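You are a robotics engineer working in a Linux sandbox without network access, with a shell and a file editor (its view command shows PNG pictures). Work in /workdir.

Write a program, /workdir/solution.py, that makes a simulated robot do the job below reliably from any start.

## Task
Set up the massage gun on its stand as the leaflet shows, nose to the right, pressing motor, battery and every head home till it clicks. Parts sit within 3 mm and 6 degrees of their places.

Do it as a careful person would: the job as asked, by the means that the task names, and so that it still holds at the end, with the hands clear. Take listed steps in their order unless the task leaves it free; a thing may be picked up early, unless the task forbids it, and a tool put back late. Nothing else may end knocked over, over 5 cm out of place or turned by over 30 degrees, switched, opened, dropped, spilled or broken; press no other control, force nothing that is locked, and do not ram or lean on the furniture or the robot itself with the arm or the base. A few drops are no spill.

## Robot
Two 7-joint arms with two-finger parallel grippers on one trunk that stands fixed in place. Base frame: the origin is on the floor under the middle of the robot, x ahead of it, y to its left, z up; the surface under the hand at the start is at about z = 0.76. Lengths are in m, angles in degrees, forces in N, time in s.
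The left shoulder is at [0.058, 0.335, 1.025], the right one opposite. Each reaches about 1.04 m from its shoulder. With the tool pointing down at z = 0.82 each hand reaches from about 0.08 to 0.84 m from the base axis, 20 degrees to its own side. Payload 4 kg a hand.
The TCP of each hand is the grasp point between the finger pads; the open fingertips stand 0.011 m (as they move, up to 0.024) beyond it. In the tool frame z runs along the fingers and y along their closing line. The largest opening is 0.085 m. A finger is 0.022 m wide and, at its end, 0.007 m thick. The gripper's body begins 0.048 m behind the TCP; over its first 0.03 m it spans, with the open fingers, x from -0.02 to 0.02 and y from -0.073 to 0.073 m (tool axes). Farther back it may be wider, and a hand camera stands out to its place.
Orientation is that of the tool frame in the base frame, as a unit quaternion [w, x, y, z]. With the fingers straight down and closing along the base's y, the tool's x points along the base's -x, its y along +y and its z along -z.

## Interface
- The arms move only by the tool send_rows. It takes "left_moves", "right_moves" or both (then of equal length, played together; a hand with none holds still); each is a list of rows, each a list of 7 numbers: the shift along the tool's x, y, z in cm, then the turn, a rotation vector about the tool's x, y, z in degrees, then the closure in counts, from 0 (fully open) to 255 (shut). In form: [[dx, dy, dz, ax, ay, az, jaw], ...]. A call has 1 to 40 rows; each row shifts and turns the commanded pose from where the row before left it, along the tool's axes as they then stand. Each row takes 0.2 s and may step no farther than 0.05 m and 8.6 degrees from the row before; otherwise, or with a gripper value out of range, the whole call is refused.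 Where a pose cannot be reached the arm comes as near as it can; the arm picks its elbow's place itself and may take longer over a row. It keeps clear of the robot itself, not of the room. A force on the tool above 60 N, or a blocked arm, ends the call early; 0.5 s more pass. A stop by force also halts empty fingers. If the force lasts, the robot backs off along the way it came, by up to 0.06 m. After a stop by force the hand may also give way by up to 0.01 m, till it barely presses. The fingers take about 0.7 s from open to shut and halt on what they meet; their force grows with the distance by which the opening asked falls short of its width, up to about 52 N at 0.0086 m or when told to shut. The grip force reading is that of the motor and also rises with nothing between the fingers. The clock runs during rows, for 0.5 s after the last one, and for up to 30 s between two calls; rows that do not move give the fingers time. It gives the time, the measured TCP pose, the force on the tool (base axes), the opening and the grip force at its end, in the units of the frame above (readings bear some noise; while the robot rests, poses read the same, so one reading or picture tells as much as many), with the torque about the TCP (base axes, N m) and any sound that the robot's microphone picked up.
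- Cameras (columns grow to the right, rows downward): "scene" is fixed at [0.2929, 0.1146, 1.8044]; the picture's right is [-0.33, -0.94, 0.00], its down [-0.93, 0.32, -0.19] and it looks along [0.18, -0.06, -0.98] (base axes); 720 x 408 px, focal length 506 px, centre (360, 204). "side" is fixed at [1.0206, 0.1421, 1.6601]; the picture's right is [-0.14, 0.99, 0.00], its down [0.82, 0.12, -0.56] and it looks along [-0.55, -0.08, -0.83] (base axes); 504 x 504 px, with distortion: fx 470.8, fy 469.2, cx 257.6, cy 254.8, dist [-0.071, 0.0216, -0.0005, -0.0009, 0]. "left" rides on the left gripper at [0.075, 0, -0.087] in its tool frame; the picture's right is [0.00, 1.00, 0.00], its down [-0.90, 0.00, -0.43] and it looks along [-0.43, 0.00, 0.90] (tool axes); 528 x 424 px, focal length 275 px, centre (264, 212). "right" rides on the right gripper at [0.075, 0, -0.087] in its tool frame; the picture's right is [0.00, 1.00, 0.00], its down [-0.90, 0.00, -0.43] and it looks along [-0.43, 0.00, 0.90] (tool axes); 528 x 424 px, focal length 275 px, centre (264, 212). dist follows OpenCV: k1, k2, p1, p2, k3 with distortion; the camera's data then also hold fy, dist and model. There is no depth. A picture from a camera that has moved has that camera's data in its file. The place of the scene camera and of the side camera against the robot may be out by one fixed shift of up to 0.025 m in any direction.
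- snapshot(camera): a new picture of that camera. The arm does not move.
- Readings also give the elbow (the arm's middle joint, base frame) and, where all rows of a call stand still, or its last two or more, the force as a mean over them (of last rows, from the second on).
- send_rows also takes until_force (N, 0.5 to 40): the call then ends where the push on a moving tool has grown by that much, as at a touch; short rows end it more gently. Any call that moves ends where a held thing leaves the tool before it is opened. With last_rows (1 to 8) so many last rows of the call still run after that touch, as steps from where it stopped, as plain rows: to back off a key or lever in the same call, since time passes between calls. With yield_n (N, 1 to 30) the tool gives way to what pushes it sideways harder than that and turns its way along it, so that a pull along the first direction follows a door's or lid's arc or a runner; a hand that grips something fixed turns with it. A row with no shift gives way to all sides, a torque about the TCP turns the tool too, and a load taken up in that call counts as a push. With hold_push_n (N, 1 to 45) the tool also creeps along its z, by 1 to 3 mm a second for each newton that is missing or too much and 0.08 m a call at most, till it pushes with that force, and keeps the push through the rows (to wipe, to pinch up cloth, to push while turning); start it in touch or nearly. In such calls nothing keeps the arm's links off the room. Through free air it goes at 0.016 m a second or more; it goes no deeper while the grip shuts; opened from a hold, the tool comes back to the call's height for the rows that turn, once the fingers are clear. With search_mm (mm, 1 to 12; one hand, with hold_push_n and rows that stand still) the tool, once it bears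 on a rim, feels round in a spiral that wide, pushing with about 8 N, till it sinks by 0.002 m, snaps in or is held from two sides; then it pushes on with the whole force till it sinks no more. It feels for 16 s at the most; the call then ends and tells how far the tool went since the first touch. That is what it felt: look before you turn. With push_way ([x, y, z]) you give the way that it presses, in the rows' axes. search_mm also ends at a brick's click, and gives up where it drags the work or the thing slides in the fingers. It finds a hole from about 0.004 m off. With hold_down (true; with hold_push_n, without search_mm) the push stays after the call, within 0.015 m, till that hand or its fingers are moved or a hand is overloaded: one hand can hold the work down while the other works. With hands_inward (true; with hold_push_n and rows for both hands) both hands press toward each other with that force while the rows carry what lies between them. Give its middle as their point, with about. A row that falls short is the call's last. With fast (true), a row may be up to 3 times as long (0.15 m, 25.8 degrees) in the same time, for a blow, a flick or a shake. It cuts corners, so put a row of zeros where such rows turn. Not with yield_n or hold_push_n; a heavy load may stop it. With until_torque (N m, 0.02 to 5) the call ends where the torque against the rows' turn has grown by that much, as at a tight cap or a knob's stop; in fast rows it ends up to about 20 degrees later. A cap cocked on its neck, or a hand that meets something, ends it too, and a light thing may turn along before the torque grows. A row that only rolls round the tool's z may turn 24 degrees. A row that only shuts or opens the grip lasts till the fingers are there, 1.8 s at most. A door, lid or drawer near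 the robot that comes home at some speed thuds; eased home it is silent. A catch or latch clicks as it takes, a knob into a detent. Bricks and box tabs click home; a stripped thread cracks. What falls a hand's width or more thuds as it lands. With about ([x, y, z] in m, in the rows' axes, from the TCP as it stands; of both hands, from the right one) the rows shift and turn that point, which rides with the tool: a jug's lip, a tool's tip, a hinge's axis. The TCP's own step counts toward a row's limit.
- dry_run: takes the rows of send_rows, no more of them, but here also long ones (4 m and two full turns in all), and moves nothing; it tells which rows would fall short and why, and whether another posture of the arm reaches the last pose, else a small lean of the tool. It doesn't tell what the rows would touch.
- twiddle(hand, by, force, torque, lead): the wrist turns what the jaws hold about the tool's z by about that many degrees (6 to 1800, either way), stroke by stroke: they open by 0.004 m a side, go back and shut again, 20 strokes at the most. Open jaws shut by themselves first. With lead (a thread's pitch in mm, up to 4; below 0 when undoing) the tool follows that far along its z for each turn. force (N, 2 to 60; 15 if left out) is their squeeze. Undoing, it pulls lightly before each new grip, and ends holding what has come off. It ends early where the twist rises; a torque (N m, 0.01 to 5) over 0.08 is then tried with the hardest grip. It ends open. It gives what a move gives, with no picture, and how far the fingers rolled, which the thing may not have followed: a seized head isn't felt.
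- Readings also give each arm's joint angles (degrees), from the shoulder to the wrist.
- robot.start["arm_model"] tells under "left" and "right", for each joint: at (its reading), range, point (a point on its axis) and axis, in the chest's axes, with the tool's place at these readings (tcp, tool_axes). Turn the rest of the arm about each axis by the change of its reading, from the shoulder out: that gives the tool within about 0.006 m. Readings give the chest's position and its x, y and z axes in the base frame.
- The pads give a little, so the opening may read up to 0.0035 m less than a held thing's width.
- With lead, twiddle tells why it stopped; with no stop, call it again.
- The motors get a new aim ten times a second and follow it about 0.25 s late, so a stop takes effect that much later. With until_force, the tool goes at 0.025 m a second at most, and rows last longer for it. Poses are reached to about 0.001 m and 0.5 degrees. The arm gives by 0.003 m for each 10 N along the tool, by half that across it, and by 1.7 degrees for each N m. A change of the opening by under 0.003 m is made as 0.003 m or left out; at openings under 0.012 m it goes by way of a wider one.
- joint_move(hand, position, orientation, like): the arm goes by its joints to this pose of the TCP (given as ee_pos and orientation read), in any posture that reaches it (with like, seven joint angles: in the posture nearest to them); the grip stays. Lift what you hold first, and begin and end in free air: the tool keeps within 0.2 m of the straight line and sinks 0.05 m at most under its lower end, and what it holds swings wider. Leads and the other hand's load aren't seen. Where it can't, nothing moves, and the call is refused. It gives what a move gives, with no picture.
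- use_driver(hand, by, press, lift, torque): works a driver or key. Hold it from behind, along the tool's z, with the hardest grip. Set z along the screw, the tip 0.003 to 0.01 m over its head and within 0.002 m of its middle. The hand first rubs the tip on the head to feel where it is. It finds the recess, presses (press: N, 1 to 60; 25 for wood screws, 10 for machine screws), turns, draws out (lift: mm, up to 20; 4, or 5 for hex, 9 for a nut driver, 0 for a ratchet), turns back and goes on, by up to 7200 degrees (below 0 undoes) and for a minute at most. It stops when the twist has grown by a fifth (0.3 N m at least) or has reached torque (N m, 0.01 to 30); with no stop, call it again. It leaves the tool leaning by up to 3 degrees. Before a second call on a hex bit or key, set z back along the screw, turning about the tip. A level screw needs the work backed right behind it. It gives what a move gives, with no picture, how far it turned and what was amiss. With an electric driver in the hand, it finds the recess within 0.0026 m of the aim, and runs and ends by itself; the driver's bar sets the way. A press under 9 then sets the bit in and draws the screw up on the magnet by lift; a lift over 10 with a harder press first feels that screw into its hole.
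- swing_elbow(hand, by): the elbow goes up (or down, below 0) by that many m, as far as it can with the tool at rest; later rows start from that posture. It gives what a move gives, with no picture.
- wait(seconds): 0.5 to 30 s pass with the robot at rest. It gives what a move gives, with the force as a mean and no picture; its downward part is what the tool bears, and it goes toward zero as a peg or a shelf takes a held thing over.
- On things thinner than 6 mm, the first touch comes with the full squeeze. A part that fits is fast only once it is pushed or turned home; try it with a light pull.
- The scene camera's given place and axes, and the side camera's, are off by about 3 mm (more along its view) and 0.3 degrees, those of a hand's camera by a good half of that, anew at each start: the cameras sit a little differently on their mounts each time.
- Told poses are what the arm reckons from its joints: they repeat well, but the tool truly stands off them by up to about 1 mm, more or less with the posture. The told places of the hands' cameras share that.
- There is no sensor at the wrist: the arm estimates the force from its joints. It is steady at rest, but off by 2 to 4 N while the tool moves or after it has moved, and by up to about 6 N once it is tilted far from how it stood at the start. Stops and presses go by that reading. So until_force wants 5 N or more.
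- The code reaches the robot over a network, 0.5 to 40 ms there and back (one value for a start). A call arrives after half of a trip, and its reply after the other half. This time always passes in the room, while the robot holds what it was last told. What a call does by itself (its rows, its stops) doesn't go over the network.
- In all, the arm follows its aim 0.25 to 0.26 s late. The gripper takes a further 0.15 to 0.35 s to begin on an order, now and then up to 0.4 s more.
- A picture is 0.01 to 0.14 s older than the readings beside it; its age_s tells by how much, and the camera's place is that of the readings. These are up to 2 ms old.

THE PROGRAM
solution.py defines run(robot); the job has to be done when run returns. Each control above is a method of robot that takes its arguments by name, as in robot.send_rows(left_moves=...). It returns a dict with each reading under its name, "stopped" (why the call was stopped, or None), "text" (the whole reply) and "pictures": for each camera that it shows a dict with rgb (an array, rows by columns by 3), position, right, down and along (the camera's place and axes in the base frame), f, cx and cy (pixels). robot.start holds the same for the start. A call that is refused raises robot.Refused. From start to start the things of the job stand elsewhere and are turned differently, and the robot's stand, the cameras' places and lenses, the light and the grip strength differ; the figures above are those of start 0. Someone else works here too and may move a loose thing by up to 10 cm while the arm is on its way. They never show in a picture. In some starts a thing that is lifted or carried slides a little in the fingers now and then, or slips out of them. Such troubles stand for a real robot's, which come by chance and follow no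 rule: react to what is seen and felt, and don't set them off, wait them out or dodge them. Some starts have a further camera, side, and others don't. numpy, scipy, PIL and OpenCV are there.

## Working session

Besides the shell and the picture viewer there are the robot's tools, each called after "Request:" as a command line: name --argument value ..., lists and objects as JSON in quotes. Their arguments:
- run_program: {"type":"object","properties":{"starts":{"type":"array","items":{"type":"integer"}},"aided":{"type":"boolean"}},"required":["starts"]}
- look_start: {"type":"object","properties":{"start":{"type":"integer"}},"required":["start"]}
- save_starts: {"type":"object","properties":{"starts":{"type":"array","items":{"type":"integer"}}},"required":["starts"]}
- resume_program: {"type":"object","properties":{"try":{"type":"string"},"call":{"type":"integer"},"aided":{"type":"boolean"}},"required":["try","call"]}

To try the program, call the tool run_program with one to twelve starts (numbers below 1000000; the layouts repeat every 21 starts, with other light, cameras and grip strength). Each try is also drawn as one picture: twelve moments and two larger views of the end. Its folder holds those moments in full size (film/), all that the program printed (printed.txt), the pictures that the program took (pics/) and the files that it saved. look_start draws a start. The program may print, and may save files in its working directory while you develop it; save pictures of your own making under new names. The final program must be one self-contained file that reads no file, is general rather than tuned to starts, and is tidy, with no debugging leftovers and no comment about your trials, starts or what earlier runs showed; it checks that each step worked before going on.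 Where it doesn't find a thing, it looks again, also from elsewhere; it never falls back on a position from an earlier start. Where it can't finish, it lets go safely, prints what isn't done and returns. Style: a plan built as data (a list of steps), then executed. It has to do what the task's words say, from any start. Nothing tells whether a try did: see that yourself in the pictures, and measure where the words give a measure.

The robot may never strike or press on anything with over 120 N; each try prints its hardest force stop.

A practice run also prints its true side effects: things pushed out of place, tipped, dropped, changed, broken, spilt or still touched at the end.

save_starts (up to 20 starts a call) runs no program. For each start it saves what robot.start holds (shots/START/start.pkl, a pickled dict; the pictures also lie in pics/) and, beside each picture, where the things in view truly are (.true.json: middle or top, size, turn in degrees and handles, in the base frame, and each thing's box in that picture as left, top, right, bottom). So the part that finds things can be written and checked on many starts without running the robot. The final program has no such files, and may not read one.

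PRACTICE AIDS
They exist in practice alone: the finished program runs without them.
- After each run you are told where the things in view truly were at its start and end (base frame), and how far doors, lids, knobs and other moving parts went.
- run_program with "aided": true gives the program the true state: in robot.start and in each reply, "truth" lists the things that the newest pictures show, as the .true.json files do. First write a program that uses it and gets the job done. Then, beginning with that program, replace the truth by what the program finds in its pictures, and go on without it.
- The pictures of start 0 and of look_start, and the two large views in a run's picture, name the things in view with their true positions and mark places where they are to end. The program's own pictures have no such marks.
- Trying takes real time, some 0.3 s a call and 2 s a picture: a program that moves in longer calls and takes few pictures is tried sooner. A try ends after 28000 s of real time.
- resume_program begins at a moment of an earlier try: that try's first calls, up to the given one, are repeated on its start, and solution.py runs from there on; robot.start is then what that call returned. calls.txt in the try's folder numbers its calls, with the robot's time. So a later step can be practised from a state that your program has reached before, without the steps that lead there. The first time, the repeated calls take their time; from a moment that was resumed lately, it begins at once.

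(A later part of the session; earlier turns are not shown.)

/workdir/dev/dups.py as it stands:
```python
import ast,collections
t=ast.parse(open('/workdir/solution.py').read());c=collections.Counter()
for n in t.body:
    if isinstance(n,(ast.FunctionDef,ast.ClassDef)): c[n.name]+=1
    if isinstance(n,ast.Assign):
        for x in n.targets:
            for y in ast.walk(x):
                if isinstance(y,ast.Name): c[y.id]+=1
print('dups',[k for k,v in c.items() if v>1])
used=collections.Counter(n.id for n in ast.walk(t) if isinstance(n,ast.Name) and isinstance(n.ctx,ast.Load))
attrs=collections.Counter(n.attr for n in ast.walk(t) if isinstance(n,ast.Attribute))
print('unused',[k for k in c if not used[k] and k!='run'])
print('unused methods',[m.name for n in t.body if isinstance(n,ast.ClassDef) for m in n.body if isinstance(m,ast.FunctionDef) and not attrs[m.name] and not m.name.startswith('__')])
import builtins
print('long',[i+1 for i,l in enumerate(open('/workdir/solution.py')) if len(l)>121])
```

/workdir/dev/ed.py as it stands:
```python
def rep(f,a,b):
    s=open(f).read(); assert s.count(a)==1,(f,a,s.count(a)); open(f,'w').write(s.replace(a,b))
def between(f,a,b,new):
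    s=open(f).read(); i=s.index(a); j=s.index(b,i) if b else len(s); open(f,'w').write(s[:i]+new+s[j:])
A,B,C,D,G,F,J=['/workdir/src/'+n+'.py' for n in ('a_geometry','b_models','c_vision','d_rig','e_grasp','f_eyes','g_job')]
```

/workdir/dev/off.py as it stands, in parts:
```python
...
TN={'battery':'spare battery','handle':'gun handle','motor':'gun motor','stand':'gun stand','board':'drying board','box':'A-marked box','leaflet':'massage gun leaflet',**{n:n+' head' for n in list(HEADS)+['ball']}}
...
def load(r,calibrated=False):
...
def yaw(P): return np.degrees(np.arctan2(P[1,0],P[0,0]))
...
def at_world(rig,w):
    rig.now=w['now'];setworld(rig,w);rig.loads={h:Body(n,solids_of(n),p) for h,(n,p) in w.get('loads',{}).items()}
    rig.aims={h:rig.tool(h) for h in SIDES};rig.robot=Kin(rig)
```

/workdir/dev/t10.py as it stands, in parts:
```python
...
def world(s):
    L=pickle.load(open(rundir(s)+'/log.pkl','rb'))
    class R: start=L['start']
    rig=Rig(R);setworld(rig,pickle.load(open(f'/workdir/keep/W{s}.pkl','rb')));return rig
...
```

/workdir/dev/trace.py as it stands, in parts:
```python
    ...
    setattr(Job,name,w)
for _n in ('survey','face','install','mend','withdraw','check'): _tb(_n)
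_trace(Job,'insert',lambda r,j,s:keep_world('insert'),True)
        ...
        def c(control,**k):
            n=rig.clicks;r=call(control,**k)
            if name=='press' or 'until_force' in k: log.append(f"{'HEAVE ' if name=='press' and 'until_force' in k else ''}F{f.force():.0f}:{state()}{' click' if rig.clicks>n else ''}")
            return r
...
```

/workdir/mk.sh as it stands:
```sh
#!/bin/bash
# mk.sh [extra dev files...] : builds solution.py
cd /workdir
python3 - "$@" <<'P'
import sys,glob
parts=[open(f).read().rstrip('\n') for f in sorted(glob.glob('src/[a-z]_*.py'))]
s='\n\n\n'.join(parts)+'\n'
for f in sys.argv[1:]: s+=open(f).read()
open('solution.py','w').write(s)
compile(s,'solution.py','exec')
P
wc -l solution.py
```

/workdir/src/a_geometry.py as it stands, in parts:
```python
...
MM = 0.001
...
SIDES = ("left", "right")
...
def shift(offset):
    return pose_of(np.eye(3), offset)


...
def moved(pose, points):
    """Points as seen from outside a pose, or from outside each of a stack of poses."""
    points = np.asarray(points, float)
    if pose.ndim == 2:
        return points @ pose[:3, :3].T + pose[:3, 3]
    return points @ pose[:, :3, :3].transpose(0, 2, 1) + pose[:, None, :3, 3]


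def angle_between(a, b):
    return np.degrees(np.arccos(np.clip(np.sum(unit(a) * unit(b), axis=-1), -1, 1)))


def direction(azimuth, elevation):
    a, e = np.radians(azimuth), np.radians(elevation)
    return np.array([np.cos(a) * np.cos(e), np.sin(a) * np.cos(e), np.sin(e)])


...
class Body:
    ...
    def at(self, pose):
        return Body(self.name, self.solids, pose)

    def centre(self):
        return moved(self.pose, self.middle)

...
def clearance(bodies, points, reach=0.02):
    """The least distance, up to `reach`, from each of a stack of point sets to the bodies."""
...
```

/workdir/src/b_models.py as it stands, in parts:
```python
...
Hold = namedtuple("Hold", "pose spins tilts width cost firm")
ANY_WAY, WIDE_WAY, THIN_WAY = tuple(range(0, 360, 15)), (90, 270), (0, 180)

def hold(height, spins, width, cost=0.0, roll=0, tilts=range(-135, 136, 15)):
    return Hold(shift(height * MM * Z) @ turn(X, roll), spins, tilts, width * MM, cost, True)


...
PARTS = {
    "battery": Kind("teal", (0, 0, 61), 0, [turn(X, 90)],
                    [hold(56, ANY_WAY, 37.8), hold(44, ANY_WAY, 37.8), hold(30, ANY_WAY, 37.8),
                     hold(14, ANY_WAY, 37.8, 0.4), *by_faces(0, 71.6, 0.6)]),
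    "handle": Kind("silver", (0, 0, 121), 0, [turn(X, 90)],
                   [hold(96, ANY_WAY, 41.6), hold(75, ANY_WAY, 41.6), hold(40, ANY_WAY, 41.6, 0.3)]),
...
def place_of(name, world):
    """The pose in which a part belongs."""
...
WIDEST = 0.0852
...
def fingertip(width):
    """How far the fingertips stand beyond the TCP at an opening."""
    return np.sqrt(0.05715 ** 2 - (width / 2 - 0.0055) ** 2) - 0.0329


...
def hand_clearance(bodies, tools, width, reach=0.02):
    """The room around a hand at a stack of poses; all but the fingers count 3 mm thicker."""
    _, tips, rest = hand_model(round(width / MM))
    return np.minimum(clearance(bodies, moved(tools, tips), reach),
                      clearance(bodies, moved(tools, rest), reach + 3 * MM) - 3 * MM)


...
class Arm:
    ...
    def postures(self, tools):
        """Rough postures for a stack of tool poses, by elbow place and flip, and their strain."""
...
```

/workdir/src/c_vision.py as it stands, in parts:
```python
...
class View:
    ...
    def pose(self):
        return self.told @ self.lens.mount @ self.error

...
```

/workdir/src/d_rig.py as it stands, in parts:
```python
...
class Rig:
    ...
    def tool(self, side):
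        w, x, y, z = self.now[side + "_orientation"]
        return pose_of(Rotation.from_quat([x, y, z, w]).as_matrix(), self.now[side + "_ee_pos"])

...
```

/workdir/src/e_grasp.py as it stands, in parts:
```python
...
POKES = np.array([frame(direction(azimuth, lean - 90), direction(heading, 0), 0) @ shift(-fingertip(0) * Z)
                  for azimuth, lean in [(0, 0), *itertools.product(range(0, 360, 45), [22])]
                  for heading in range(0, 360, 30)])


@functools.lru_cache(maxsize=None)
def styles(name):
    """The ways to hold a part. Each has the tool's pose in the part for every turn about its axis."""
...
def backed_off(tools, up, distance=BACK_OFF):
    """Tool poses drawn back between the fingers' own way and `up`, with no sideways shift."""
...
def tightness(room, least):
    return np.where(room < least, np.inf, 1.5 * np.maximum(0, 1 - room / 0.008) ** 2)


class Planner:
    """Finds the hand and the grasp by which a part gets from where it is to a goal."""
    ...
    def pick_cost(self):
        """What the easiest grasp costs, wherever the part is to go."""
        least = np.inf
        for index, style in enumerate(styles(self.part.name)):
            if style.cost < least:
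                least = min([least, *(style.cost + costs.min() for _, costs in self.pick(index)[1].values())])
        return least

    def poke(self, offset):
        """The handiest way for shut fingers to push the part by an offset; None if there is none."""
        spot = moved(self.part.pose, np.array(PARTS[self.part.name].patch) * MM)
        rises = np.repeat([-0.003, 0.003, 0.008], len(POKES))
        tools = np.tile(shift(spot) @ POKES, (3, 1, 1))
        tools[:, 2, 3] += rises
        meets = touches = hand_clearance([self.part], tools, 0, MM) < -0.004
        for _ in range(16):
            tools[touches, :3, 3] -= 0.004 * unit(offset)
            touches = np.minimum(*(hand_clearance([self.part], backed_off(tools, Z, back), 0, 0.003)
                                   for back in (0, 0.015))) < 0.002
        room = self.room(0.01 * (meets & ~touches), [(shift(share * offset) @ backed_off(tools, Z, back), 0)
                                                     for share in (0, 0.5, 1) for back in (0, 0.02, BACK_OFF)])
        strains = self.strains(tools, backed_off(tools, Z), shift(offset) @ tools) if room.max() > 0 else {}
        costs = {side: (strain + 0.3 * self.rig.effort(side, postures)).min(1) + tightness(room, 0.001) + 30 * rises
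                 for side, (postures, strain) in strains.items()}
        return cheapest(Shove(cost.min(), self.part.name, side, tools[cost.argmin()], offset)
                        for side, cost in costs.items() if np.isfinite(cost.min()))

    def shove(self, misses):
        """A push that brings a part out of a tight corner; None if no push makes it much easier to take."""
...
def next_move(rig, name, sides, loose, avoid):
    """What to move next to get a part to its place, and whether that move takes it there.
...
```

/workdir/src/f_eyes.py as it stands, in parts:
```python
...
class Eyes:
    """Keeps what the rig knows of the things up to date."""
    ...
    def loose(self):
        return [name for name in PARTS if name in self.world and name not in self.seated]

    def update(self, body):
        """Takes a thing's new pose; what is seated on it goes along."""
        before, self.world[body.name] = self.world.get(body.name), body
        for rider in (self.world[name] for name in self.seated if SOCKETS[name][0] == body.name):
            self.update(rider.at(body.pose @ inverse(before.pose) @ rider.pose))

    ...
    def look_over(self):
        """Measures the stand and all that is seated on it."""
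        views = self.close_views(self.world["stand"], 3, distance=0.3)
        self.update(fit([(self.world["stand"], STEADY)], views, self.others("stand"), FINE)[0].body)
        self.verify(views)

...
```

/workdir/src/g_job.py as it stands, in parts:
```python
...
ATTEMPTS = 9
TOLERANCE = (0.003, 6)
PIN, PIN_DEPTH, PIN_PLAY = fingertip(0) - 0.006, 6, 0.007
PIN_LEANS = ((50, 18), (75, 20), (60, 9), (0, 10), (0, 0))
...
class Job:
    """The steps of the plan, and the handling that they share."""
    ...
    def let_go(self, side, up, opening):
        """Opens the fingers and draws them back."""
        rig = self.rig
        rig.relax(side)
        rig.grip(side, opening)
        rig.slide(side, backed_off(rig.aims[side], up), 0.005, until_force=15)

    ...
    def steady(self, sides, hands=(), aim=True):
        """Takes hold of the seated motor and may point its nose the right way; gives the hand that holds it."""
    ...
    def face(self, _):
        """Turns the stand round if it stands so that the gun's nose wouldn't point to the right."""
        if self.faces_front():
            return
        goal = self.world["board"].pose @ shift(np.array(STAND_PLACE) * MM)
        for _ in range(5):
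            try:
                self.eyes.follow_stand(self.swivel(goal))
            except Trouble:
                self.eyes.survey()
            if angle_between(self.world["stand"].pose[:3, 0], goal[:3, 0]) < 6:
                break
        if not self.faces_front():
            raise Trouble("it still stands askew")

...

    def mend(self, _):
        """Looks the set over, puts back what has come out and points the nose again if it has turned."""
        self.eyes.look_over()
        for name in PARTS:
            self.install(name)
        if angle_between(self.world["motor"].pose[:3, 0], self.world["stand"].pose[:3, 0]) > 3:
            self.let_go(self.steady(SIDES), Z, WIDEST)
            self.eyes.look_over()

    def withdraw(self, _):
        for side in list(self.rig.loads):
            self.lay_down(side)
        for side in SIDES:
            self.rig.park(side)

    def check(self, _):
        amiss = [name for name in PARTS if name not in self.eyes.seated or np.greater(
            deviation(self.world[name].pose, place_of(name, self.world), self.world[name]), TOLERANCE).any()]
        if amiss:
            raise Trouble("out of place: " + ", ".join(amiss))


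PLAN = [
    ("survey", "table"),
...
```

View /workdir/v/a.png

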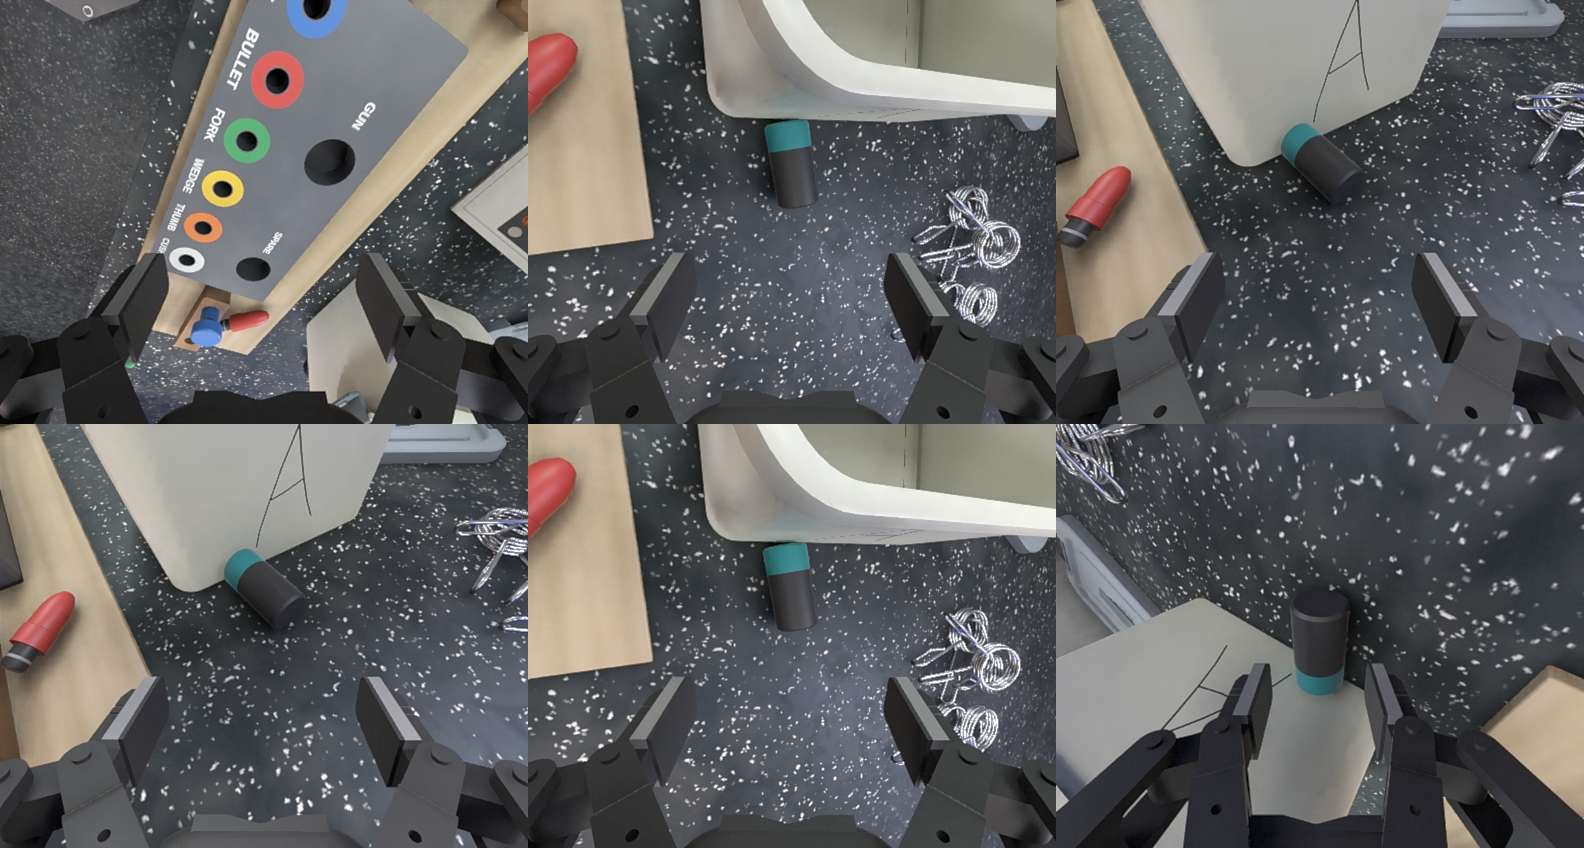

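```bash
cd /workdir; cat > dev/t51.py <<'P'
exec(open('/workdir/dev/off.py').read())
rig,V,L=load(sys.argv[1],True)
w=[w for w in L['worlds'] if 'no grasp' in w['tag']][0];at_world(rig,w)
box=rig.world['box'];print(box.pose[:3,3],yaw(box.pose),w['truth'].get(TN['box']),[ (n,b.centre(),b.high-b.low) for n,b in rig.world.items() if n.startswith('heap')])
def show(m,d):
    if m is None: return 'NONE'
    if isinstance(m,Shove): return f'{m.name} SHOVE {m.cost:.1f} {m.offset*1000}'
    g=m.grip;c=g[:3,3]+g[:3,2]*fingertip(m.width)
    return f"{m.name} {d} {m.side[0]}{m.cost:.1f} p{angle_between(-g[:3,2],Z):.0f} z{c[2]*1000:.0f} w{m.width*1000:.0f}+{(m.opening-m.width)*1000:.0f}"
for off in ([0,0,0],[0,3,0],[0,6,0],[0,-3,0],[0,-6,0]):
    rig.world['box']=box.at(shift(np.array(off)*MM)@box.pose);t=time.time()
    p=Planner(rig,rig.world['battery'])
    print(off,'gap %.1f'%(1000*clearance([rig.world['box']],moved(p.part.pose,p.part.corners)[None])[0]),p.lift,'pick %.1f'%p.pick_cost(),show(*next_move(rig,'battery',SIDES,Eyes(rig).loose(),[])),'%.0fs'%(time.time()-t))
P
OMP_NUM_THREADS=1 python3 dev/t51.py 028_start25
```

```text
[ 0.92 -0.2   0.76] 2.107068019857195 {'name': 'A-marked box', 'centre': [0.92, -0.197, 0.848], 'size': [0.283, 0.196, 0.177], 'yaw': 2.0, 'tilt': 0, 'foot_top_z': [0.76, 0.937]} [('heap 0', array([0.65, 0.45, 0.82]), array([0.24, 0.23, 0.12]))]
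[0, 0, 0] gap 2.9 [-0.02 -0.02  0.05] pick inf NONE 15s
[0, 3, 0] gap 5.9 [-0.02 -0.02  0.05] pick inf NONE 14s
[0, 6, 0] gap 8.9 [-0.02 -0.02  0.05] pick 3.2 battery False r5.5 p90 z14 w38+12 16s
[0, -3, 0] gap -0.1 [-0.02 -0.02  0.05] pick inf NONE 13s
[0, -6, 0] gap -3.1 [-0.   -0.03  0.05] pick inf NONE 13s
```

```bash
cd /workdir; sed -n 95,201p src/a_geometry.py | head -5; grep -n 'class Arm' -A95 src/b_models.py
```

```text
        points = np.asarray(points, float) * MM
        hull = ConvexHull(points)
        self.paint = paint
        self.points = points[hull.vertices]
        self.facets = points[hull.simplices]
226:class Arm:
227-    """The kinematics of one arm; postures are joint angles in radians."""
228-
229-    def __init__(self, model, chest):
230-        self.rest = np.radians(model["at"])
231-        self.limits = np.radians(model["range"])
232-        self.pivots = np.array(model["point"]) + chest
233-        self.axes = unit(model["axis"])
234-        self.tool = pose_of(Rotation.from_matrix(np.transpose(model["tool_axes"])).as_matrix(),
235-                            np.array(model["tcp"]) + chest)
236-        tools, pivots, axes = self.forward(np.zeros((1, 7)))
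237-        self.signs = np.sign(axes[0].sum(1))
238-        self.upright = tools[0, :3, :3]
239-        self.shoulder = pivots[0, 1]
240-        self.upper, self.fore = np.linalg.norm(pivots[0, [3, 5]] - pivots[0, [1, 3]], axis=1)
241-
242-    def forward(self, postures):
243-        """Tool poses, and each joint's pivot and axis, for a stack of postures."""
244-        pose = np.tile(np.eye(4), (len(postures), 1, 1))
245-        pivots, axes = [], []
246-        for i in range(7):
247-            pivots.append(pose[:, :3, :3] @ self.pivots[i] + pose[:, :3, 3])
248-            axes.append(pose[:, :3, :3] @ self.axes[i])
249-            joint = np.tile(np.eye(4), (len(postures), 1, 1))
250-            joint[:, :3, :3] = spin(self.axes[i], postures[:, i] - self.rest[i])
251-            joint[:, :3, 3] = self.pivots[i] - joint[:, :3, :3] @ self.pivots[i]
252-            pose = pose @ joint
253-        return pose @ self.tool, np.stack(pivots, 1), np.stack(axes, 1)
254-
255-    def postures(self, tools):
256-        """Rough postures for a stack of tool poses, by elbow place and flip, and their strain."""
257-        swivels = np.radians(np.arange(-75, 76, 15))
258-        span = tools[:, :3, 3] - WRIST_TO_TCP * tools[:, :3, 2] - self.shoulder
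259-        length = np.linalg.norm(span, axis=1)[:, None, None]
260-        along = span[:, None] / length
261-        across = unit(np.cross(along, Z) + 1e-9)
262-        outward = np.cos(swivels)[:, None] * np.cross(across, along) + np.sin(swivels)[:, None] * across
263-        cosine = np.clip((length ** 2 + self.upper ** 2 - self.fore ** 2) / (2 * length * self.upper), -1, 1)
264-        upper = cosine * along + np.sqrt(1 - cosine ** 2) * outward
265-        a1, a2 = np.arctan2(upper[..., 1], upper[..., 0]), np.arccos(np.clip(upper[..., 2], -1, 1))
266-        rotation = spin(Z, a1) @ spin(Y, a2)
267-        fore = np.einsum("nkij,nki->nkj", rotation, unit(span[:, None] - self.upper * upper))
268-        a3, a4 = np.arctan2(fore[..., 1], fore[..., 0]), np.arccos(np.clip(fore[..., 2], -1, 1))
269-        rotation = rotation @ spin(Z, a3) @ spin(Y, a4)
270-        wrist = rotation.swapaxes(-1, -2) @ (tools[:, :3, :3] @ self.upright.T)[:, None]
271-        angles = np.stack([a1, a2, a3, a4, np.arctan2(wrist[..., 1, 2], wrist[..., 0, 2]),
272-                           np.arccos(np.clip(wrist[..., 2, 2], -1, 1)),
273-                           np.arctan2(wrist[..., 2, 1], -wrist[..., 2, 0])], axis=-1)
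274-        flipped = angles * [1, 1, 1, 1, 1, -1, 1] + np.pi * np.array([0, 0, 0, 0, 1, 0, 1])
275-        postures = (np.concatenate([angles, flipped], axis=1) * self.signs + np.pi) % (2 * np.pi) - np.pi
276-        room = np.degrees(np.minimum(postures - self.limits[:, 0], self.limits[:, 1] - postures))
277-        room[..., 3] -= 8
278-        strain = (np.maximum(0, 1 - room / 30) ** 2).sum(-1) * 2 + 0.4 * np.tile(swivels, 2) ** 2
279-        strain += np.maximum(0, 1 - np.abs(np.degrees(postures[..., 5])) / 20)
280-        return postures, np.where(room.min(-1) > 6, strain, np.inf)
281-
282-    def solve(self, tool, posture):
283-        """The posture near the given one that reaches a tool pose exactly, or None."""
284-        for _ in range(30):
285-            reached, pivots, axes = (v[0] for v in self.forward(posture[None]))
286-            error = np.r_[tool[:3, 3] - reached[:3, 3], 0.3 * twist_of(tool @ inverse(reached))[3:]]
287-            if np.linalg.norm(error) < 1e-4:
288-                return posture
289-            jacobian = np.vstack([np.cross(axes, reached[:3, 3] - pivots).T, 0.3 * axes.T])
290-            step = jacobian.T @ np.linalg.solve(jacobian @ jacobian.T + 1e-5 * np.eye(6), error)
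291-            posture = np.clip(posture + step * min(1, 0.25 / np.abs(step).max()),
292-                              self.limits[:, 0] + 0.04, self.limits[:, 1] - 0.04)
293-        return None
294-
295-    def bones(self, postures):
296-        """Points along the middle of the upper arm and the forearm."""
297-        pivots = self.forward(postures)[1]
298-        share = np.linspace(0, 1, 9)[:, None]
299-        return np.concatenate([pivots[:, [a]] * (1 - share) + pivots[:, [b]] * share
300-                               for a, b in ((1, 3), (3, 5))], axis=1)[:, 3:]
301-
302-    def links(self, posture):
303-        """The upper arm and the forearm as bodies."""
304-        pivots = self.forward(posture[None])[1][0]
305-        links = []
306-        for start, end in ((pivots[1], pivots[3]), (pivots[3], pivots[5])):
307-            length = np.linalg.norm(end - start) / MM
308-            tube = lathe([(35, -55), (60, -25), (60, length + 25), (35, length + 55)], sides=8)
309-            links.append(Body("arm", [tube], frame(end - start, Y + 0.01 * X, start)))
310-        return links
311-
312-
```

```bash
cd /workdir; cat > dev/t52.py <<'P'
exec(open('/workdir/dev/off.py').read())
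rig,V,L=load(sys.argv[1],True)
w=[w for w in L['worlds'] if 'no grasp' in w['tag']][0];at_world(rig,w)
p=Planner(rig,rig.world['battery']);print(p.part.pose)
arm=rig.arms['right']
for st in styles('battery'):
    tools=p.part.pose@st.grips
    room=hand_clearance(p.bodies,tools,st.width,0.01)
    room7=hand_clearance(p.bodies,tools,st.width+0.007,0.01)
    s=[arm.postures(T)[1].min(1) for T in (tools,backed_off(tools,Z),shift(p.lift)@tools,backed_off(tools,Z,0.035))]
    for i in np.where((room>-0.002)&np.isfinite(s[0])&st.usable)[0]:
        g=st.grips[i];c=g[:3,3]+g[:3,2]*fingertip(st.width)
        print(f"cost{st.cost:.1f} p{angle_between(-g[:3,2],Z):.0f} z{c[2]*1000:.0f} w{st.width*1000:.0f} toolz{tools[i][:3,2]} x{tools[i][:3,0]} tipz{(tools[i][2,3]+tools[i][2,2]*fingertip(st.width)-0.76)*1000:.0f} room {room[i]*1000:.1f} {room7[i]*1000:.1f} strain",np.array([a[i] for a in s]))
P
OMP_NUM_THREADS=1 python3 dev/t52.py 028_start25 | head -60
```

```text
[[-0.98 -0.06 -0.17  0.88]
 [-0.17  0.02  0.99 -0.36]
 [-0.05  1.   -0.03  0.78]
 [ 0.    0.    0.    1.  ]]
cost0.9 p105 z31 w38 toolz[ 0.48  0.32 -0.82] x[ 0.3  -0.93 -0.19] tipz14 room -1.0 -2.1 strain [0. 0. 0. 0.]
cost1.2 p120 z57 w38 toolz[ 0.39  0.55 -0.74] x[ 0.41 -0.82 -0.4 ] tipz16 room -0.5 -1.7 strain [0.02 0.   0.   0.  ]
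cost1.2 p120 z45 w38 toolz[ 0.39  0.55 -0.74] x[ 0.41 -0.82 -0.4 ] tipz17 room -0.2 -1.4 strain [0.07 0.   0.   0.  ]
cost1.2 p120 z45 w38 toolz[ 0.39  0.55 -0.74] x[-0.41  0.82  0.4 ] tipz17 room -0.2 -1.4 strain [0.07 0.   0.   0.  ]
cost1.2 p120 z31 w38 toolz[ 0.39  0.55 -0.74] x[ 0.41 -0.82 -0.4 ] tipz17 room 0.1 -1.0 strain [0.17 0.   0.02 0.01]
cost1.2 p105 z31 w38 toolz[ 0.48  0.32 -0.82] x[ 0.3  -0.93 -0.19] tipz17 room 1.4 0.3 strain [0. 0. 0. 0.]
cost1.2 p120 z31 w38 toolz[ 0.39  0.55 -0.74] x[-0.41  0.82  0.4 ] tipz17 room 0.1 -1.0 strain [0.17 0.   0.02 0.01]
cost1.3 p120 z17 w38 toolz[ 0.39  0.55 -0.74] x[ 0.41 -0.82 -0.4 ] tipz15 room -1.7 -2.9 strain [0.4  0.01 0.11 0.08]
cost1.3 p105 z15 w38 toolz[ 0.48  0.32 -0.82] x[ 0.3  -0.93 -0.19] tipz15 room -0.6 -1.7 strain [0. 0. 0. 0.]
cost1.3 p90 z14 w38 toolz[ 0.54  0.07 -0.84] x[ 0.17 -0.99  0.03] tipz15 room -1.0 -1.0 strain [0. 0. 0. 0.]
cost1.3 p120 z16 w38 toolz[ 0.39  0.55 -0.74] x[-0.41  0.82  0.4 ] tipz15 room -1.7 -2.9 strain [0.4  0.01 0.11 0.08]
cost1.6 p120 z15 w38 toolz[ 0.39  0.55 -0.74] x[ 0.41 -0.82 -0.4 ] tipz17 room 0.6 -0.6 strain [0.37 0.01 0.1  0.07]
cost1.6 p105 z15 w38 toolz[ 0.48  0.32 -0.82] x[ 0.3  -0.93 -0.19] tipz17 room 1.8 0.7 strain [0. 0. 0. 0.]
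cost1.6 p90 z14 w38 toolz[ 0.74  0.11 -0.67] x[ 0.17 -0.99  0.03] tipz18 room -1.9 -3.8 strain [0.03 0.03 0.03 0.03]
cost1.6 p90 z14 w38 toolz[ 0.54  0.07 -0.84] x[ 0.17 -0.99  0.03] tipz17 room -1.0 -1.0 strain [0. 0. 0. 0.]
cost1.6 p90 z14 w38 toolz[ 0.74  0.11 -0.67] x[-0.17  0.99 -0.03] tipz18 room -1.9 -3.8 strain [0.03 0.03 0.03 0.03]
cost1.6 p120 z15 w38 toolz[ 0.39  0.55 -0.74] x[-0.41  0.82  0.4 ] tipz17 room 0.6 -0.6 strain [0.37 0.01 0.1  0.07]
```

```bash
cd /workdir; python3 - <<'P'
exec(open('dev/ed.py').read())
rep(B,'''[hold(56, ANY_WAY, 37.8), hold(44, ANY_WAY, 37.8), hold(30, ANY_WAY, 37.8),
                     hold(14, ANY_WAY, 37.8, 0.4)''','''[hold(56, ANY_WAY, 37.8), hold(44, ANY_WAY, 37.8), hold(30, FINE_WAY, 37.8),
                     hold(14, FINE_WAY, 37.8, 0.4)''')
rep(B,'ANY_WAY, WIDE_WAY, THIN_WAY = tuple(range(0, 360, 15)), (90, 270), (0, 180)','ANY_WAY, FINE_WAY, WIDE_WAY, THIN_WAY = tuple(range(0, 360, 15)), tuple(range(0, 360, 5)), (90, 270), (0, 180)')
P
OMP_NUM_THREADS=1 python3 dev/t51.py 028_start25
```

```text
[ 0.92 -0.2   0.76] 2.107068019857195 {'name': 'A-marked box', 'centre': [0.92, -0.197, 0.848], 'size': [0.283, 0.196, 0.177], 'yaw': 2.0, 'tilt': 0, 'foot_top_z': [0.76, 0.937]} [('heap 0', array([0.65, 0.45, 0.82]), array([0.24, 0.23, 0.12]))]
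[0, 0, 0] gap 2.9 [-0.02 -0.02  0.05] pick 2.3 battery False r4.0 p105 z31 w38+20 16s
[0, 3, 0] gap 5.9 [-0.02 -0.02  0.05] pick 2.0 battery False r3.6 p105 z31 w38+20 3s
[0, 6, 0] gap 8.9 [-0.02 -0.02  0.05] pick 2.0 battery False r5.5 p90 z14 w38+12 4s
[0, -3, 0] gap -0.1 [-0.02 -0.02  0.05] pick 2.4 battery False r4.0 p105 z15 w38+20 11s
[0, -6, 0] gap -3.1 [-0.   -0.03  0.05] pick 2.7 battery False r4.3 p105 z31 w38+20 11s
```

```bash
cd /workdir; python3 - <<'P'
exec(open('dev/ed.py').read())
rep(G,'itertools.product(range(0, 360, 45), [22])]','itertools.product(range(0, 360, 45), (22, 38))]')
P
cat > dev/t53.py <<'P'
exec(open('/workdir/dev/off.py').read())
rig,V,L=load(sys.argv[1],True)
w=[w for w in L['worlds'] if 'no grasp' in w['tag']][0];at_world(rig,w)
p=Planner(rig,rig.world['battery']);t=time.time();m=p.shove(3);print(m and (m.cost,m.offset,m.tool),time.time()-t)
P
OMP_NUM_THREADS=1 python3 dev/t53.py 028_start25
```

```text
(np.float64(2.700974997968285), array([0.02, 0.  , 0.  ]), array([[-0.58,  0.69,  0.44,  0.83],
       [ 0.81,  0.4 ,  0.44, -0.31],
       [ 0.13,  0.6 , -0.79,  0.79],
       [ 0.  ,  0.  ,  0.  ,  1.  ]])) 33.567903995513916
```

```bash
cd /workdir; cat >> dev/t53.py <<'P'
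for az in range(0,360,30):
    o=0.035*direction(az,0);k=p.poke(o);print(az,k and (round(k.cost,1),k.tool[:3,2],k.tool[:3,3],round(Planner(rig,p.part.at(shift(o)@p.part.pose)).pick_cost(),1)))
P
sed -i 's/^p=Planner(rig,rig.world\[.battery.\]);.*/p=Planner(rig,rig.world["battery"])/' dev/t53.py; OMP_NUM_THREADS=1 python3 dev/t53.py 028_start25
```

```text
0 (np.float64(0.6), array([ 0.44,  0.44, -0.79]), array([ 0.83, -0.31,  0.8 ]), np.float64(2.9))
30 (np.float64(0.7), array([ 0.44,  0.44, -0.79]), array([ 0.83, -0.32,  0.8 ]), np.float64(3.4))
60 (np.float64(0.1), array([ 0.44,  0.44, -0.79]), array([ 0.83, -0.35,  0.79]), inf)
90 None
120 None
150 (np.float64(1.0), array([ 0.44,  0.44, -0.79]), array([ 0.91, -0.33,  0.8 ]), np.float64(2.4))
180 None
210 None
240 None
270 None
300 None
330 None
```

```bash
cd /workdir; python3 - <<'P'
exec(open('dev/ed.py').read())
between(G,'        spot = moved(self.part.pose, np.array(PARTS','        meets = touches','''        spots = moved(self.part.pose, np.array([PARTS[self.part.name].patch, (0, 0, 22)]) * MM)
        rises = np.tile(np.repeat([-0.003, 0.003, 0.008], len(POKES)), len(spots))
        tools = np.concatenate([shift(spot) @ POKES for spot in spots for _ in range(3)])
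        tools[:, 2, 3] += rises
''')
P
time OMP_NUM_THREADS=1 python3 dev/t53.py 028_start25; grep -h SHOVE runs/0{18,19,20,26,28}_*/notes.txt | cut -c1-140
```

```text
0 (np.float64(-0.0), array([ 0.44,  0.44, -0.79]), array([ 0.83, -0.34,  0.79]), np.float64(2.9))
30 (np.float64(-0.0), array([ 0.44,  0.44, -0.79]), array([ 0.84, -0.36,  0.79]), np.float64(3.4))
60 (np.float64(-0.0), array([ 0.44,  0.44, -0.79]), array([ 0.85, -0.38,  0.79]), inf)
90 (np.float64(-0.0), array([ 0.44,  0.44, -0.79]), array([ 0.87, -0.38,  0.79]), inf)
120 (np.float64(0.1), array([ 0.44,  0.44, -0.79]), array([ 0.88, -0.38,  0.79]), np.float64(3.5))
150 (np.float64(0.6), array([ 0.44,  0.44, -0.79]), array([ 0.9 , -0.37,  0.79]), np.float64(2.4))
180 (np.float64(0.7), array([ 0.44,  0.44, -0.79]), array([ 0.91, -0.34,  0.8 ]), np.float64(1.8))
210 (np.float64(0.5), array([ 0.44,  0.44, -0.79]), array([ 0.9 , -0.33,  0.81]), np.float64(1.7))
240 None
270 None
300 None
330 (np.float64(-0.0), array([ 0.44,  0.44, -0.79]), array([ 0.83, -0.32,  0.79]), np.float64(2.5))
[202 365s] next_move fork SHOVE r0.7 [10.4 -59.1 0.0] z[-0.0 -0.4 -0.9]
[497 851s] next_move flat SHOVE r1.1 [26.8 -22.5 0.0] z[0.0 0.0 -1.0]
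[1235 2376s] next_move flat SHOVE r1.3 [32.9 -12.0 0.0] z[0.0 0.0 -1.0]
[1256 2411s] next_move flat SHOVE r1.2 [26.8 -22.5 0.0] z[0.3 -0.3 -0.9]
[780 1505s] next_move flat SHOVE r1.3 [35.0 0.0 0.0] z[0.0 0.0 -1.0]
[800 1542s] next_move flat SHOVE r1.2 [26.8 -22.5 0.0] z[0.3 -0.3 -0.9]
[491 909s] next_move flat SHOVE r0.8 [60.0 0.0 0.0] z[0.0 0.0 -1.0]
[426 660s] next_move fork SHOVE r3.2 [-10.4 59.1 0.0] z[0.0 0.0 -1.0]
[530 854s] next_move flat SHOVE r0.7 [32.9 -12.0 0.0] z[0.0 0.0 -1.0]
[391 660s] next_move fork SHOVE r0.7 [10.4 -59.1 0.0] z[-0.0 -0.4 -0.9]
[838 1469s] next_move bullet SHOVE r1.9 [10.4 -59.1 0.0] z[0.0 0.4 -0.9]
[302 466s] next_move fork SHOVE r0.8 [10.4 -59.1 0.0] z[-0.0 -0.4 -0.9]
[580 852s] next_move bullet SHOVE r1.8 [17.5 -30.3 0.0] z[0.0 0.0 -1.0]
[766 1136s] next_move flat SHOVE r0.9 [30.0 -52.0 0.0] z[0.0 0.4 -0.9]
[300 462s] next_move fork SHOVE r0.6 [10.4 -59.1 0.0] z[-0.0 -0.4 -0.9]
[995 1563s] next_move flat SHOVE r1.0 [30.0 -52.0 0.0] z[0.0 0.4 -0.9]
[1019 1607s] next_move flat SHOVE r1.5 [32.9 -12.0 0.0] z[0.0 0.0 -1.0]
[1033 1634s] next_move flat SHOVE r1.1 [26.8 22.5 0.0] z[0.4 0.0 -0.9]
real	0m37.624s
user	0m33.340s
sys	0m4.001s
```

```bash
cd /workdir; python3 - <<'P'
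exec(open('dev/ed.py').read())
between(G,'        spots = moved(self.part.pose, np.array([PARTS','        meets = touches','''        spots = moved(self.part.pose, np.array([PARTS[self.part.name].patch, (0, 0, 22)]) * MM)
        aims = [(spot + rise * Z, cost + 30 * rise) for spot, cost in zip(spots, (0, 1)) for rise in POKE_RISES]
        tools = np.concatenate([shift(aim) @ POKES for aim, _ in aims])
        extras = np.concatenate([cost + 0.4 * (POKES[:, 2, 2] > -0.9) for _, cost in aims])
''')
rep(G,'tightness(room, 0.001) + 30 * rises','tightness(room, 0.001) + extras')
rep(G,'''                  for heading in range(0, 360, 30)])
''','''                  for heading in range(0, 360, 30)])
POKE_RISES = (-0.003, 0.003, 0.008)
''')
rep(J,'''TOLERANCE = (0.003, 6)
''','''# How far a part may be from its place (m, degrees), and how far the cameras may be out in measuring that.
TOLERANCE, BLUR = np.array([0.003, 6]), np.array([0.002, 0])
''')
rep(J,'place_of(name, self.world), self.world[name]), TOLERANCE).any()]','place_of(name, self.world), self.world[name]), TOLERANCE + BLUR).any()]')
rep(J,'goal[:3, 0]) < 6:','goal[:3, 0]) < 8:')
P
OMP_NUM_THREADS=1 python3 dev/t53.py 028_start25 | cut -c1-30; ./mk.sh; python3 dev/dups.py; cat dev/plan.sh; grep -c . runs/028_start32/notes.txt; sed -n 11,20p runs/028_start32/notes.txt | cut -c1-200
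```

```text
0 (np.float64(1.0), array([ 0.
30 (np.float64(1.1), array([ 0
60 (np.float64(0.5), array([ 0
90 (np.float64(1.4), array([ 0
120 (np.float64(1.5), array([ 
150 (np.float64(1.4), array([ 
180 (np.float64(2.1), array([ 
210 (np.float64(1.9), array([ 
240 None
270 None
300 None
330 (np.float64(1.4), array([ 
2335 solution.py
dups []
unused []
unused methods ['face', 'mend', 'withdraw', 'check']
long []
export OMP_NUM_THREADS=1; cd /workdir
(python3 -W ignore dev/t10.py 0 1 2 3 4 5 > /tmp/o1 2>&1 &  python3 -W ignore dev/t10.py 6 7 8 9 10 > /tmp/o2 2>&1; wait); cat /tmp/o1 /tmp/o2 | sed 's/ | [a-z]\{3\}\( |\|$\)/\1/g;s/ | [a-z]\{3\}\( |\|$\)/\1/g;s/ | [a-z]\{3\}\( |\|$\)/\1/g; s/ @\[[^]]*\]//g; s/ | wed l2[^|]*//; s/  */ /g'
129
[78 155s] swivel to 177
[92 173s] follow_stand 12.9mm 3.3deg yaw 173.4 err[-0.4 -0.4 0.1] t0/0 board err[-0.0 1.5 -0.1] t0/0
[120 235s] swivel to -90
[176 313s] locate flat q0.85 err[-0.4 -0.8 0.3] t0/0
[176 313s] locate bullet q0.75 err[-0.4 -1.0 0.9] t0/0
[176 313s] locate fork q0.65 err[-0.6 -0.7 0.7] t1/0
[176 313s] locate wedge q0.72 err[-0.2 -0.1 0.3] t0/0
[176 313s] locate thumb q0.77 err[-0.0 -0.3 0.2] t0/0
[176 313s] locate motor q0.40 err[-0.5 0.4 0.6] t1/0
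[176 313s] locate cushion q0.82 err[-0.1 -0.3 -0.2] t0/0
```

```bash
cd /workdir; python3 - <<'P'
exec(open('dev/ed.py').read())
rep(J,'fingertip(0) - 0.006, 6, 0.007','fingertip(0) - 0.006, 6, 0.012')
between(J,'    def mend(self, _):','    def withdraw(','''    def review(self, _):
        """Looks the set over, so that what has come out is put in again."""
        self.eyes.look_over()

    def aim(self, _):
        """Points the nose along the stand again if it has turned."""
        motor, stand = self.world["motor"], self.world["stand"]
        if "motor" in self.eyes.seated and angle_between(motor.pose[:3, 0], stand.pose[:3, 0]) > 3:
            self.let_go(self.steady(SIDES), Z, WIDEST)
            self.eyes.look_over()

''')
between(J,'PLAN = [',None,'''LEAFLET = ("battery", "handle", "motor", "ball", "fork", "wedge", "thumb", "cushion", "bullet", "flat")
PLAN = [
    ("survey", "table"),
    ("face", "stand"),
    *(("install", part) for part in LEAFLET),
    ("review", "set"),
    *(("install", part) for part in LEAFLET),
    ("aim", "nose"),
    ("withdraw", "hands"),
    ("check", "set"),
]


def run(robot):
    job, undone = Job(robot), {}
    for action, thing in PLAN:
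        try:
            getattr(job, action)(thing)
            undone.pop((action, thing), None)
        except Exception as trouble:
            undone[action, thing] = trouble
        if "stand" not in job.world:
            print("Not done: all of the job.")
            break
    for (action, thing), trouble in undone.items():
        print(f"Not done: {action} the {thing} ({trouble}).")
''')
rep('/workdir/dev/trace.py',"'mend','withdraw'","'review','aim','withdraw'")
P
cat > dev/t54.py <<'P'
import pickle,glob,sys,numpy as np
for d in sorted(glob.glob('/workdir/runs/0[12]*_start*')):
    try: L=pickle.load(open(d+'/log.pkl','rb'))
    except Exception: continue
    last={};out=[]
    try: notes=open(d+'/notes.txt').read().split('\n')
    except Exception: continue
    for l in L['log']:
        for n,t in l.get('truth',{}).items():
            if 'centre' not in t: continue
            c=np.array(t['centre'])
            if n in last and np.linalg.norm(c-last[n][0])>0.02:
                key=n.split()[0] if 'head' in n else n.split()[-1]
                touched=any(key in x and ('grasp' in x or 'SHOVE' in x or 'MISS' in x) and int(x[1:].split()[0])<=l['call'] for x in notes if x.startswith('['))
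                if not touched and not (key=='stand' and any('follow_stand' in x for x in notes)): out.append(f"{key}@{last[n][1]}-{l['call']}:{np.round((c-last[n][0])*1000).astype(int)}")
            last[n]=(c,l['call'])
    if out: print(d.split('/')[-1],out[:6])
P
python3 dev/t54.py
```

```text
010_start4 ['grip@57-60:[ 21 118   0]']
011_start7 ['grip@40-44:[-15  29 -27]']
013_start0 ['tongue@252-255:[23 -9  0]', 'latch@252-255:[23 -9  0]', 'box@252-255:[23 -2  0]', 'latch@290-296:[23  5  0]']
013_start1 ['grip@80-90:[ 21 118   0]', 'grip@119-131:[ -21 -118    0]']
013_start11 ['grip@361-367:[ -21 -118    0]']
013_start13 ['bullet@474-490:[30 37  0]']
013_start8 ['grip@39-43:[36 89 27]', 'grip@43-50:[-15  29 -27]']
018_start10 ['grip@218-242:[ -21 -118    0]', 'grip@505-508:[ 21 118   0]', 'grip@511-515:[ -21 -118    0]', 'grip@582-585:[ 21 118   0]']
018_start4 ['grip@39-43:[ 21 118   0]', 'collar@39-43:[ 38 106   0]', 'grip@43-60:[ -21 -118    0]', 'collar@43-60:[ -38 -106    0]']
018_start8 ['grip@39-43:[36 89 27]', 'grip@43-50:[-15  29 -27]', 'grip@50-58:[ -21 -118    0]', 'grip@58-62:[36 89 27]', 'collar@58-62:[ -1 -13  20]', 'grip@62-68:[-36 -89 -27]']
019_start10 ['grip@193-217:[ -21 -118    0]', 'grip@243-248:[36 89 27]', 'grip@380-407:[-36 -89 -27]', 'grip@414-425:[ 21 118   0]']
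019_start11 ['fork@423-445:[ -61 -103  -44]']
019_start15 ['battery@32-35:[ 2 65  0]', 'tongue@48-52:[301   0   0]', 'tongue@52-61:[-301    0    0]', 'tongue@61-68:[301   0   0]', 'tongue@73-83:[-301    0    0]', 'tongue@532-537:[301   0   0]']
019_start16 ['grip@40-48:[ 21 118   0]', 'collar@40-48:[ 38 106   0]', 'grip@48-69:[ -21 -118    0]', 'collar@69-73:[ -38 -106    0]']
026_start1 ['grip@77-87:[ 21 118   0]', 'grip@121-133:[ -21 -118    0]']
026_start6 ['tongue@45-50:[-37 -72   6]', 'latch@45-50:[-46 -83   3]', 'box@45-50:[ -65 -170   27]', 'tongue@58-64:[10 21  3]', 'latch@58-64:[ 8 22  3]', 'grip@58-64:[ 15 -29  27]']
028_start23 ['tongue@641-654:[301   0   0]', 'tongue@654-663:[-301    0    0]']
028_start25 ['grip@58-61:[-15  29 -27]', 'grip@64-67:[ -21 -118    0]', 'grip@67-77:[ 21 118   0]', 'collar@67-77:[ 38 106   0]', 'grip@77-94:[ -21 -118    0]', 'collar@110-115:[ -38 -106    0]']
028_start27 ['grip@61-67:[ -21 -118    0]', 'grip@592-601:[ 21 118   0]', 'collar@601-612:[37 93 20]', 'grip@663-671:[  13 -131   20]']
028_start29 ['grip@63-68:[-36 -89 -27]', 'grip@68-74:[ 21 118   0]', 'collar@68-74:[ 38 105   0]', 'grip@74-92:[ -21 -118    0]', 'collar@74-92:[ -38 -105    0]', 'collar@97-104:[ 46 -25  21]']
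028_start31 ['collar@532-541:[37 93 20]']
```

```bash
cd /workdir; python3 - <<'P'
import pickle,glob,json,numpy as np
for d in sorted(glob.glob('/workdir/runs/0[12]*_start*')):
    if int(d.split('/')[-1][:3])<18: continue
    try: L=pickle.load(open(d+'/log.pkl','rb'))
    except Exception: continue
    s=int(d.split('start')[1])%21;T0={}
    for f in glob.glob(f'shots/{s}/pics/*.true.json'):
        T=json.load(open(f));T=T if isinstance(T,list) else T.get('things',T);T0.update({t['name']:t for t in T})
    ws=[w for w in L['worlds'] if w['tag']=='survey']
    if not ws: continue
    T=ws[0]['truth'];out=[]
    for n,t in T.items():
        if n in T0 and 'centre' in t and not any(k in n for k in ('grip','collar','tongue')):
            e=(np.array(t['centre'])-T0[n]['centre'])*1000
            if np.linalg.norm(e)>8: out.append((n,e.round().astype(int).tolist()))
    if out: print(d.split('/')[-1],out)
P
grep -n 'battery\|!!' runs/019_start15/notes.txt | head -12 | cut -c1-160
```

```text
028_start29 [('bullet head', [-4, -7, 0])]
9:[18 36s] locate battery q0.82 err[-0.8 -2.6 -0.1] t0/0
11:[39 97s] locate battery q0.85 err[0.0 -0.7 -0.7] t0/0
12:[48 109s] locate battery q0.80 err[0.2 -0.9 -0.7] t0/0
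14:[48 109s] next_move battery direct r0.2 p15 z42 w38+20
15:[55 121s] grasp battery w38.0/38 err[0.1 0.1 -0.8] t0/0
16:[68 140s] measure battery n2 q0.67 host0.78 chg 0.5mm 0.3deg off[0.2 -0.0 60.7] 0.1deg err[-0.5 0.6 -0.4] t0/0
17:[73 144s] measure battery n2 q0.71 host0.79 chg 0.3mm 0.4deg off[0.4 0.5 35.4] 0.4deg err[-0.1 -0.0 -0.7] t0/0
18:[75 149s] enter battery H:31.3/[0.4 -0.7]/0.1 | 9:6.9/[0.3 -0.2]/0.3 True
19:[76 152s] press battery 20:-0.2/[0.0 -0.0]/0.4 click True
20:[79 157s] install DONE battery
34:[160 317s] !! the motor is nowhere to be seen
53:[246 499s] !! joint_move was refused: it found no way there; nothing moved
```

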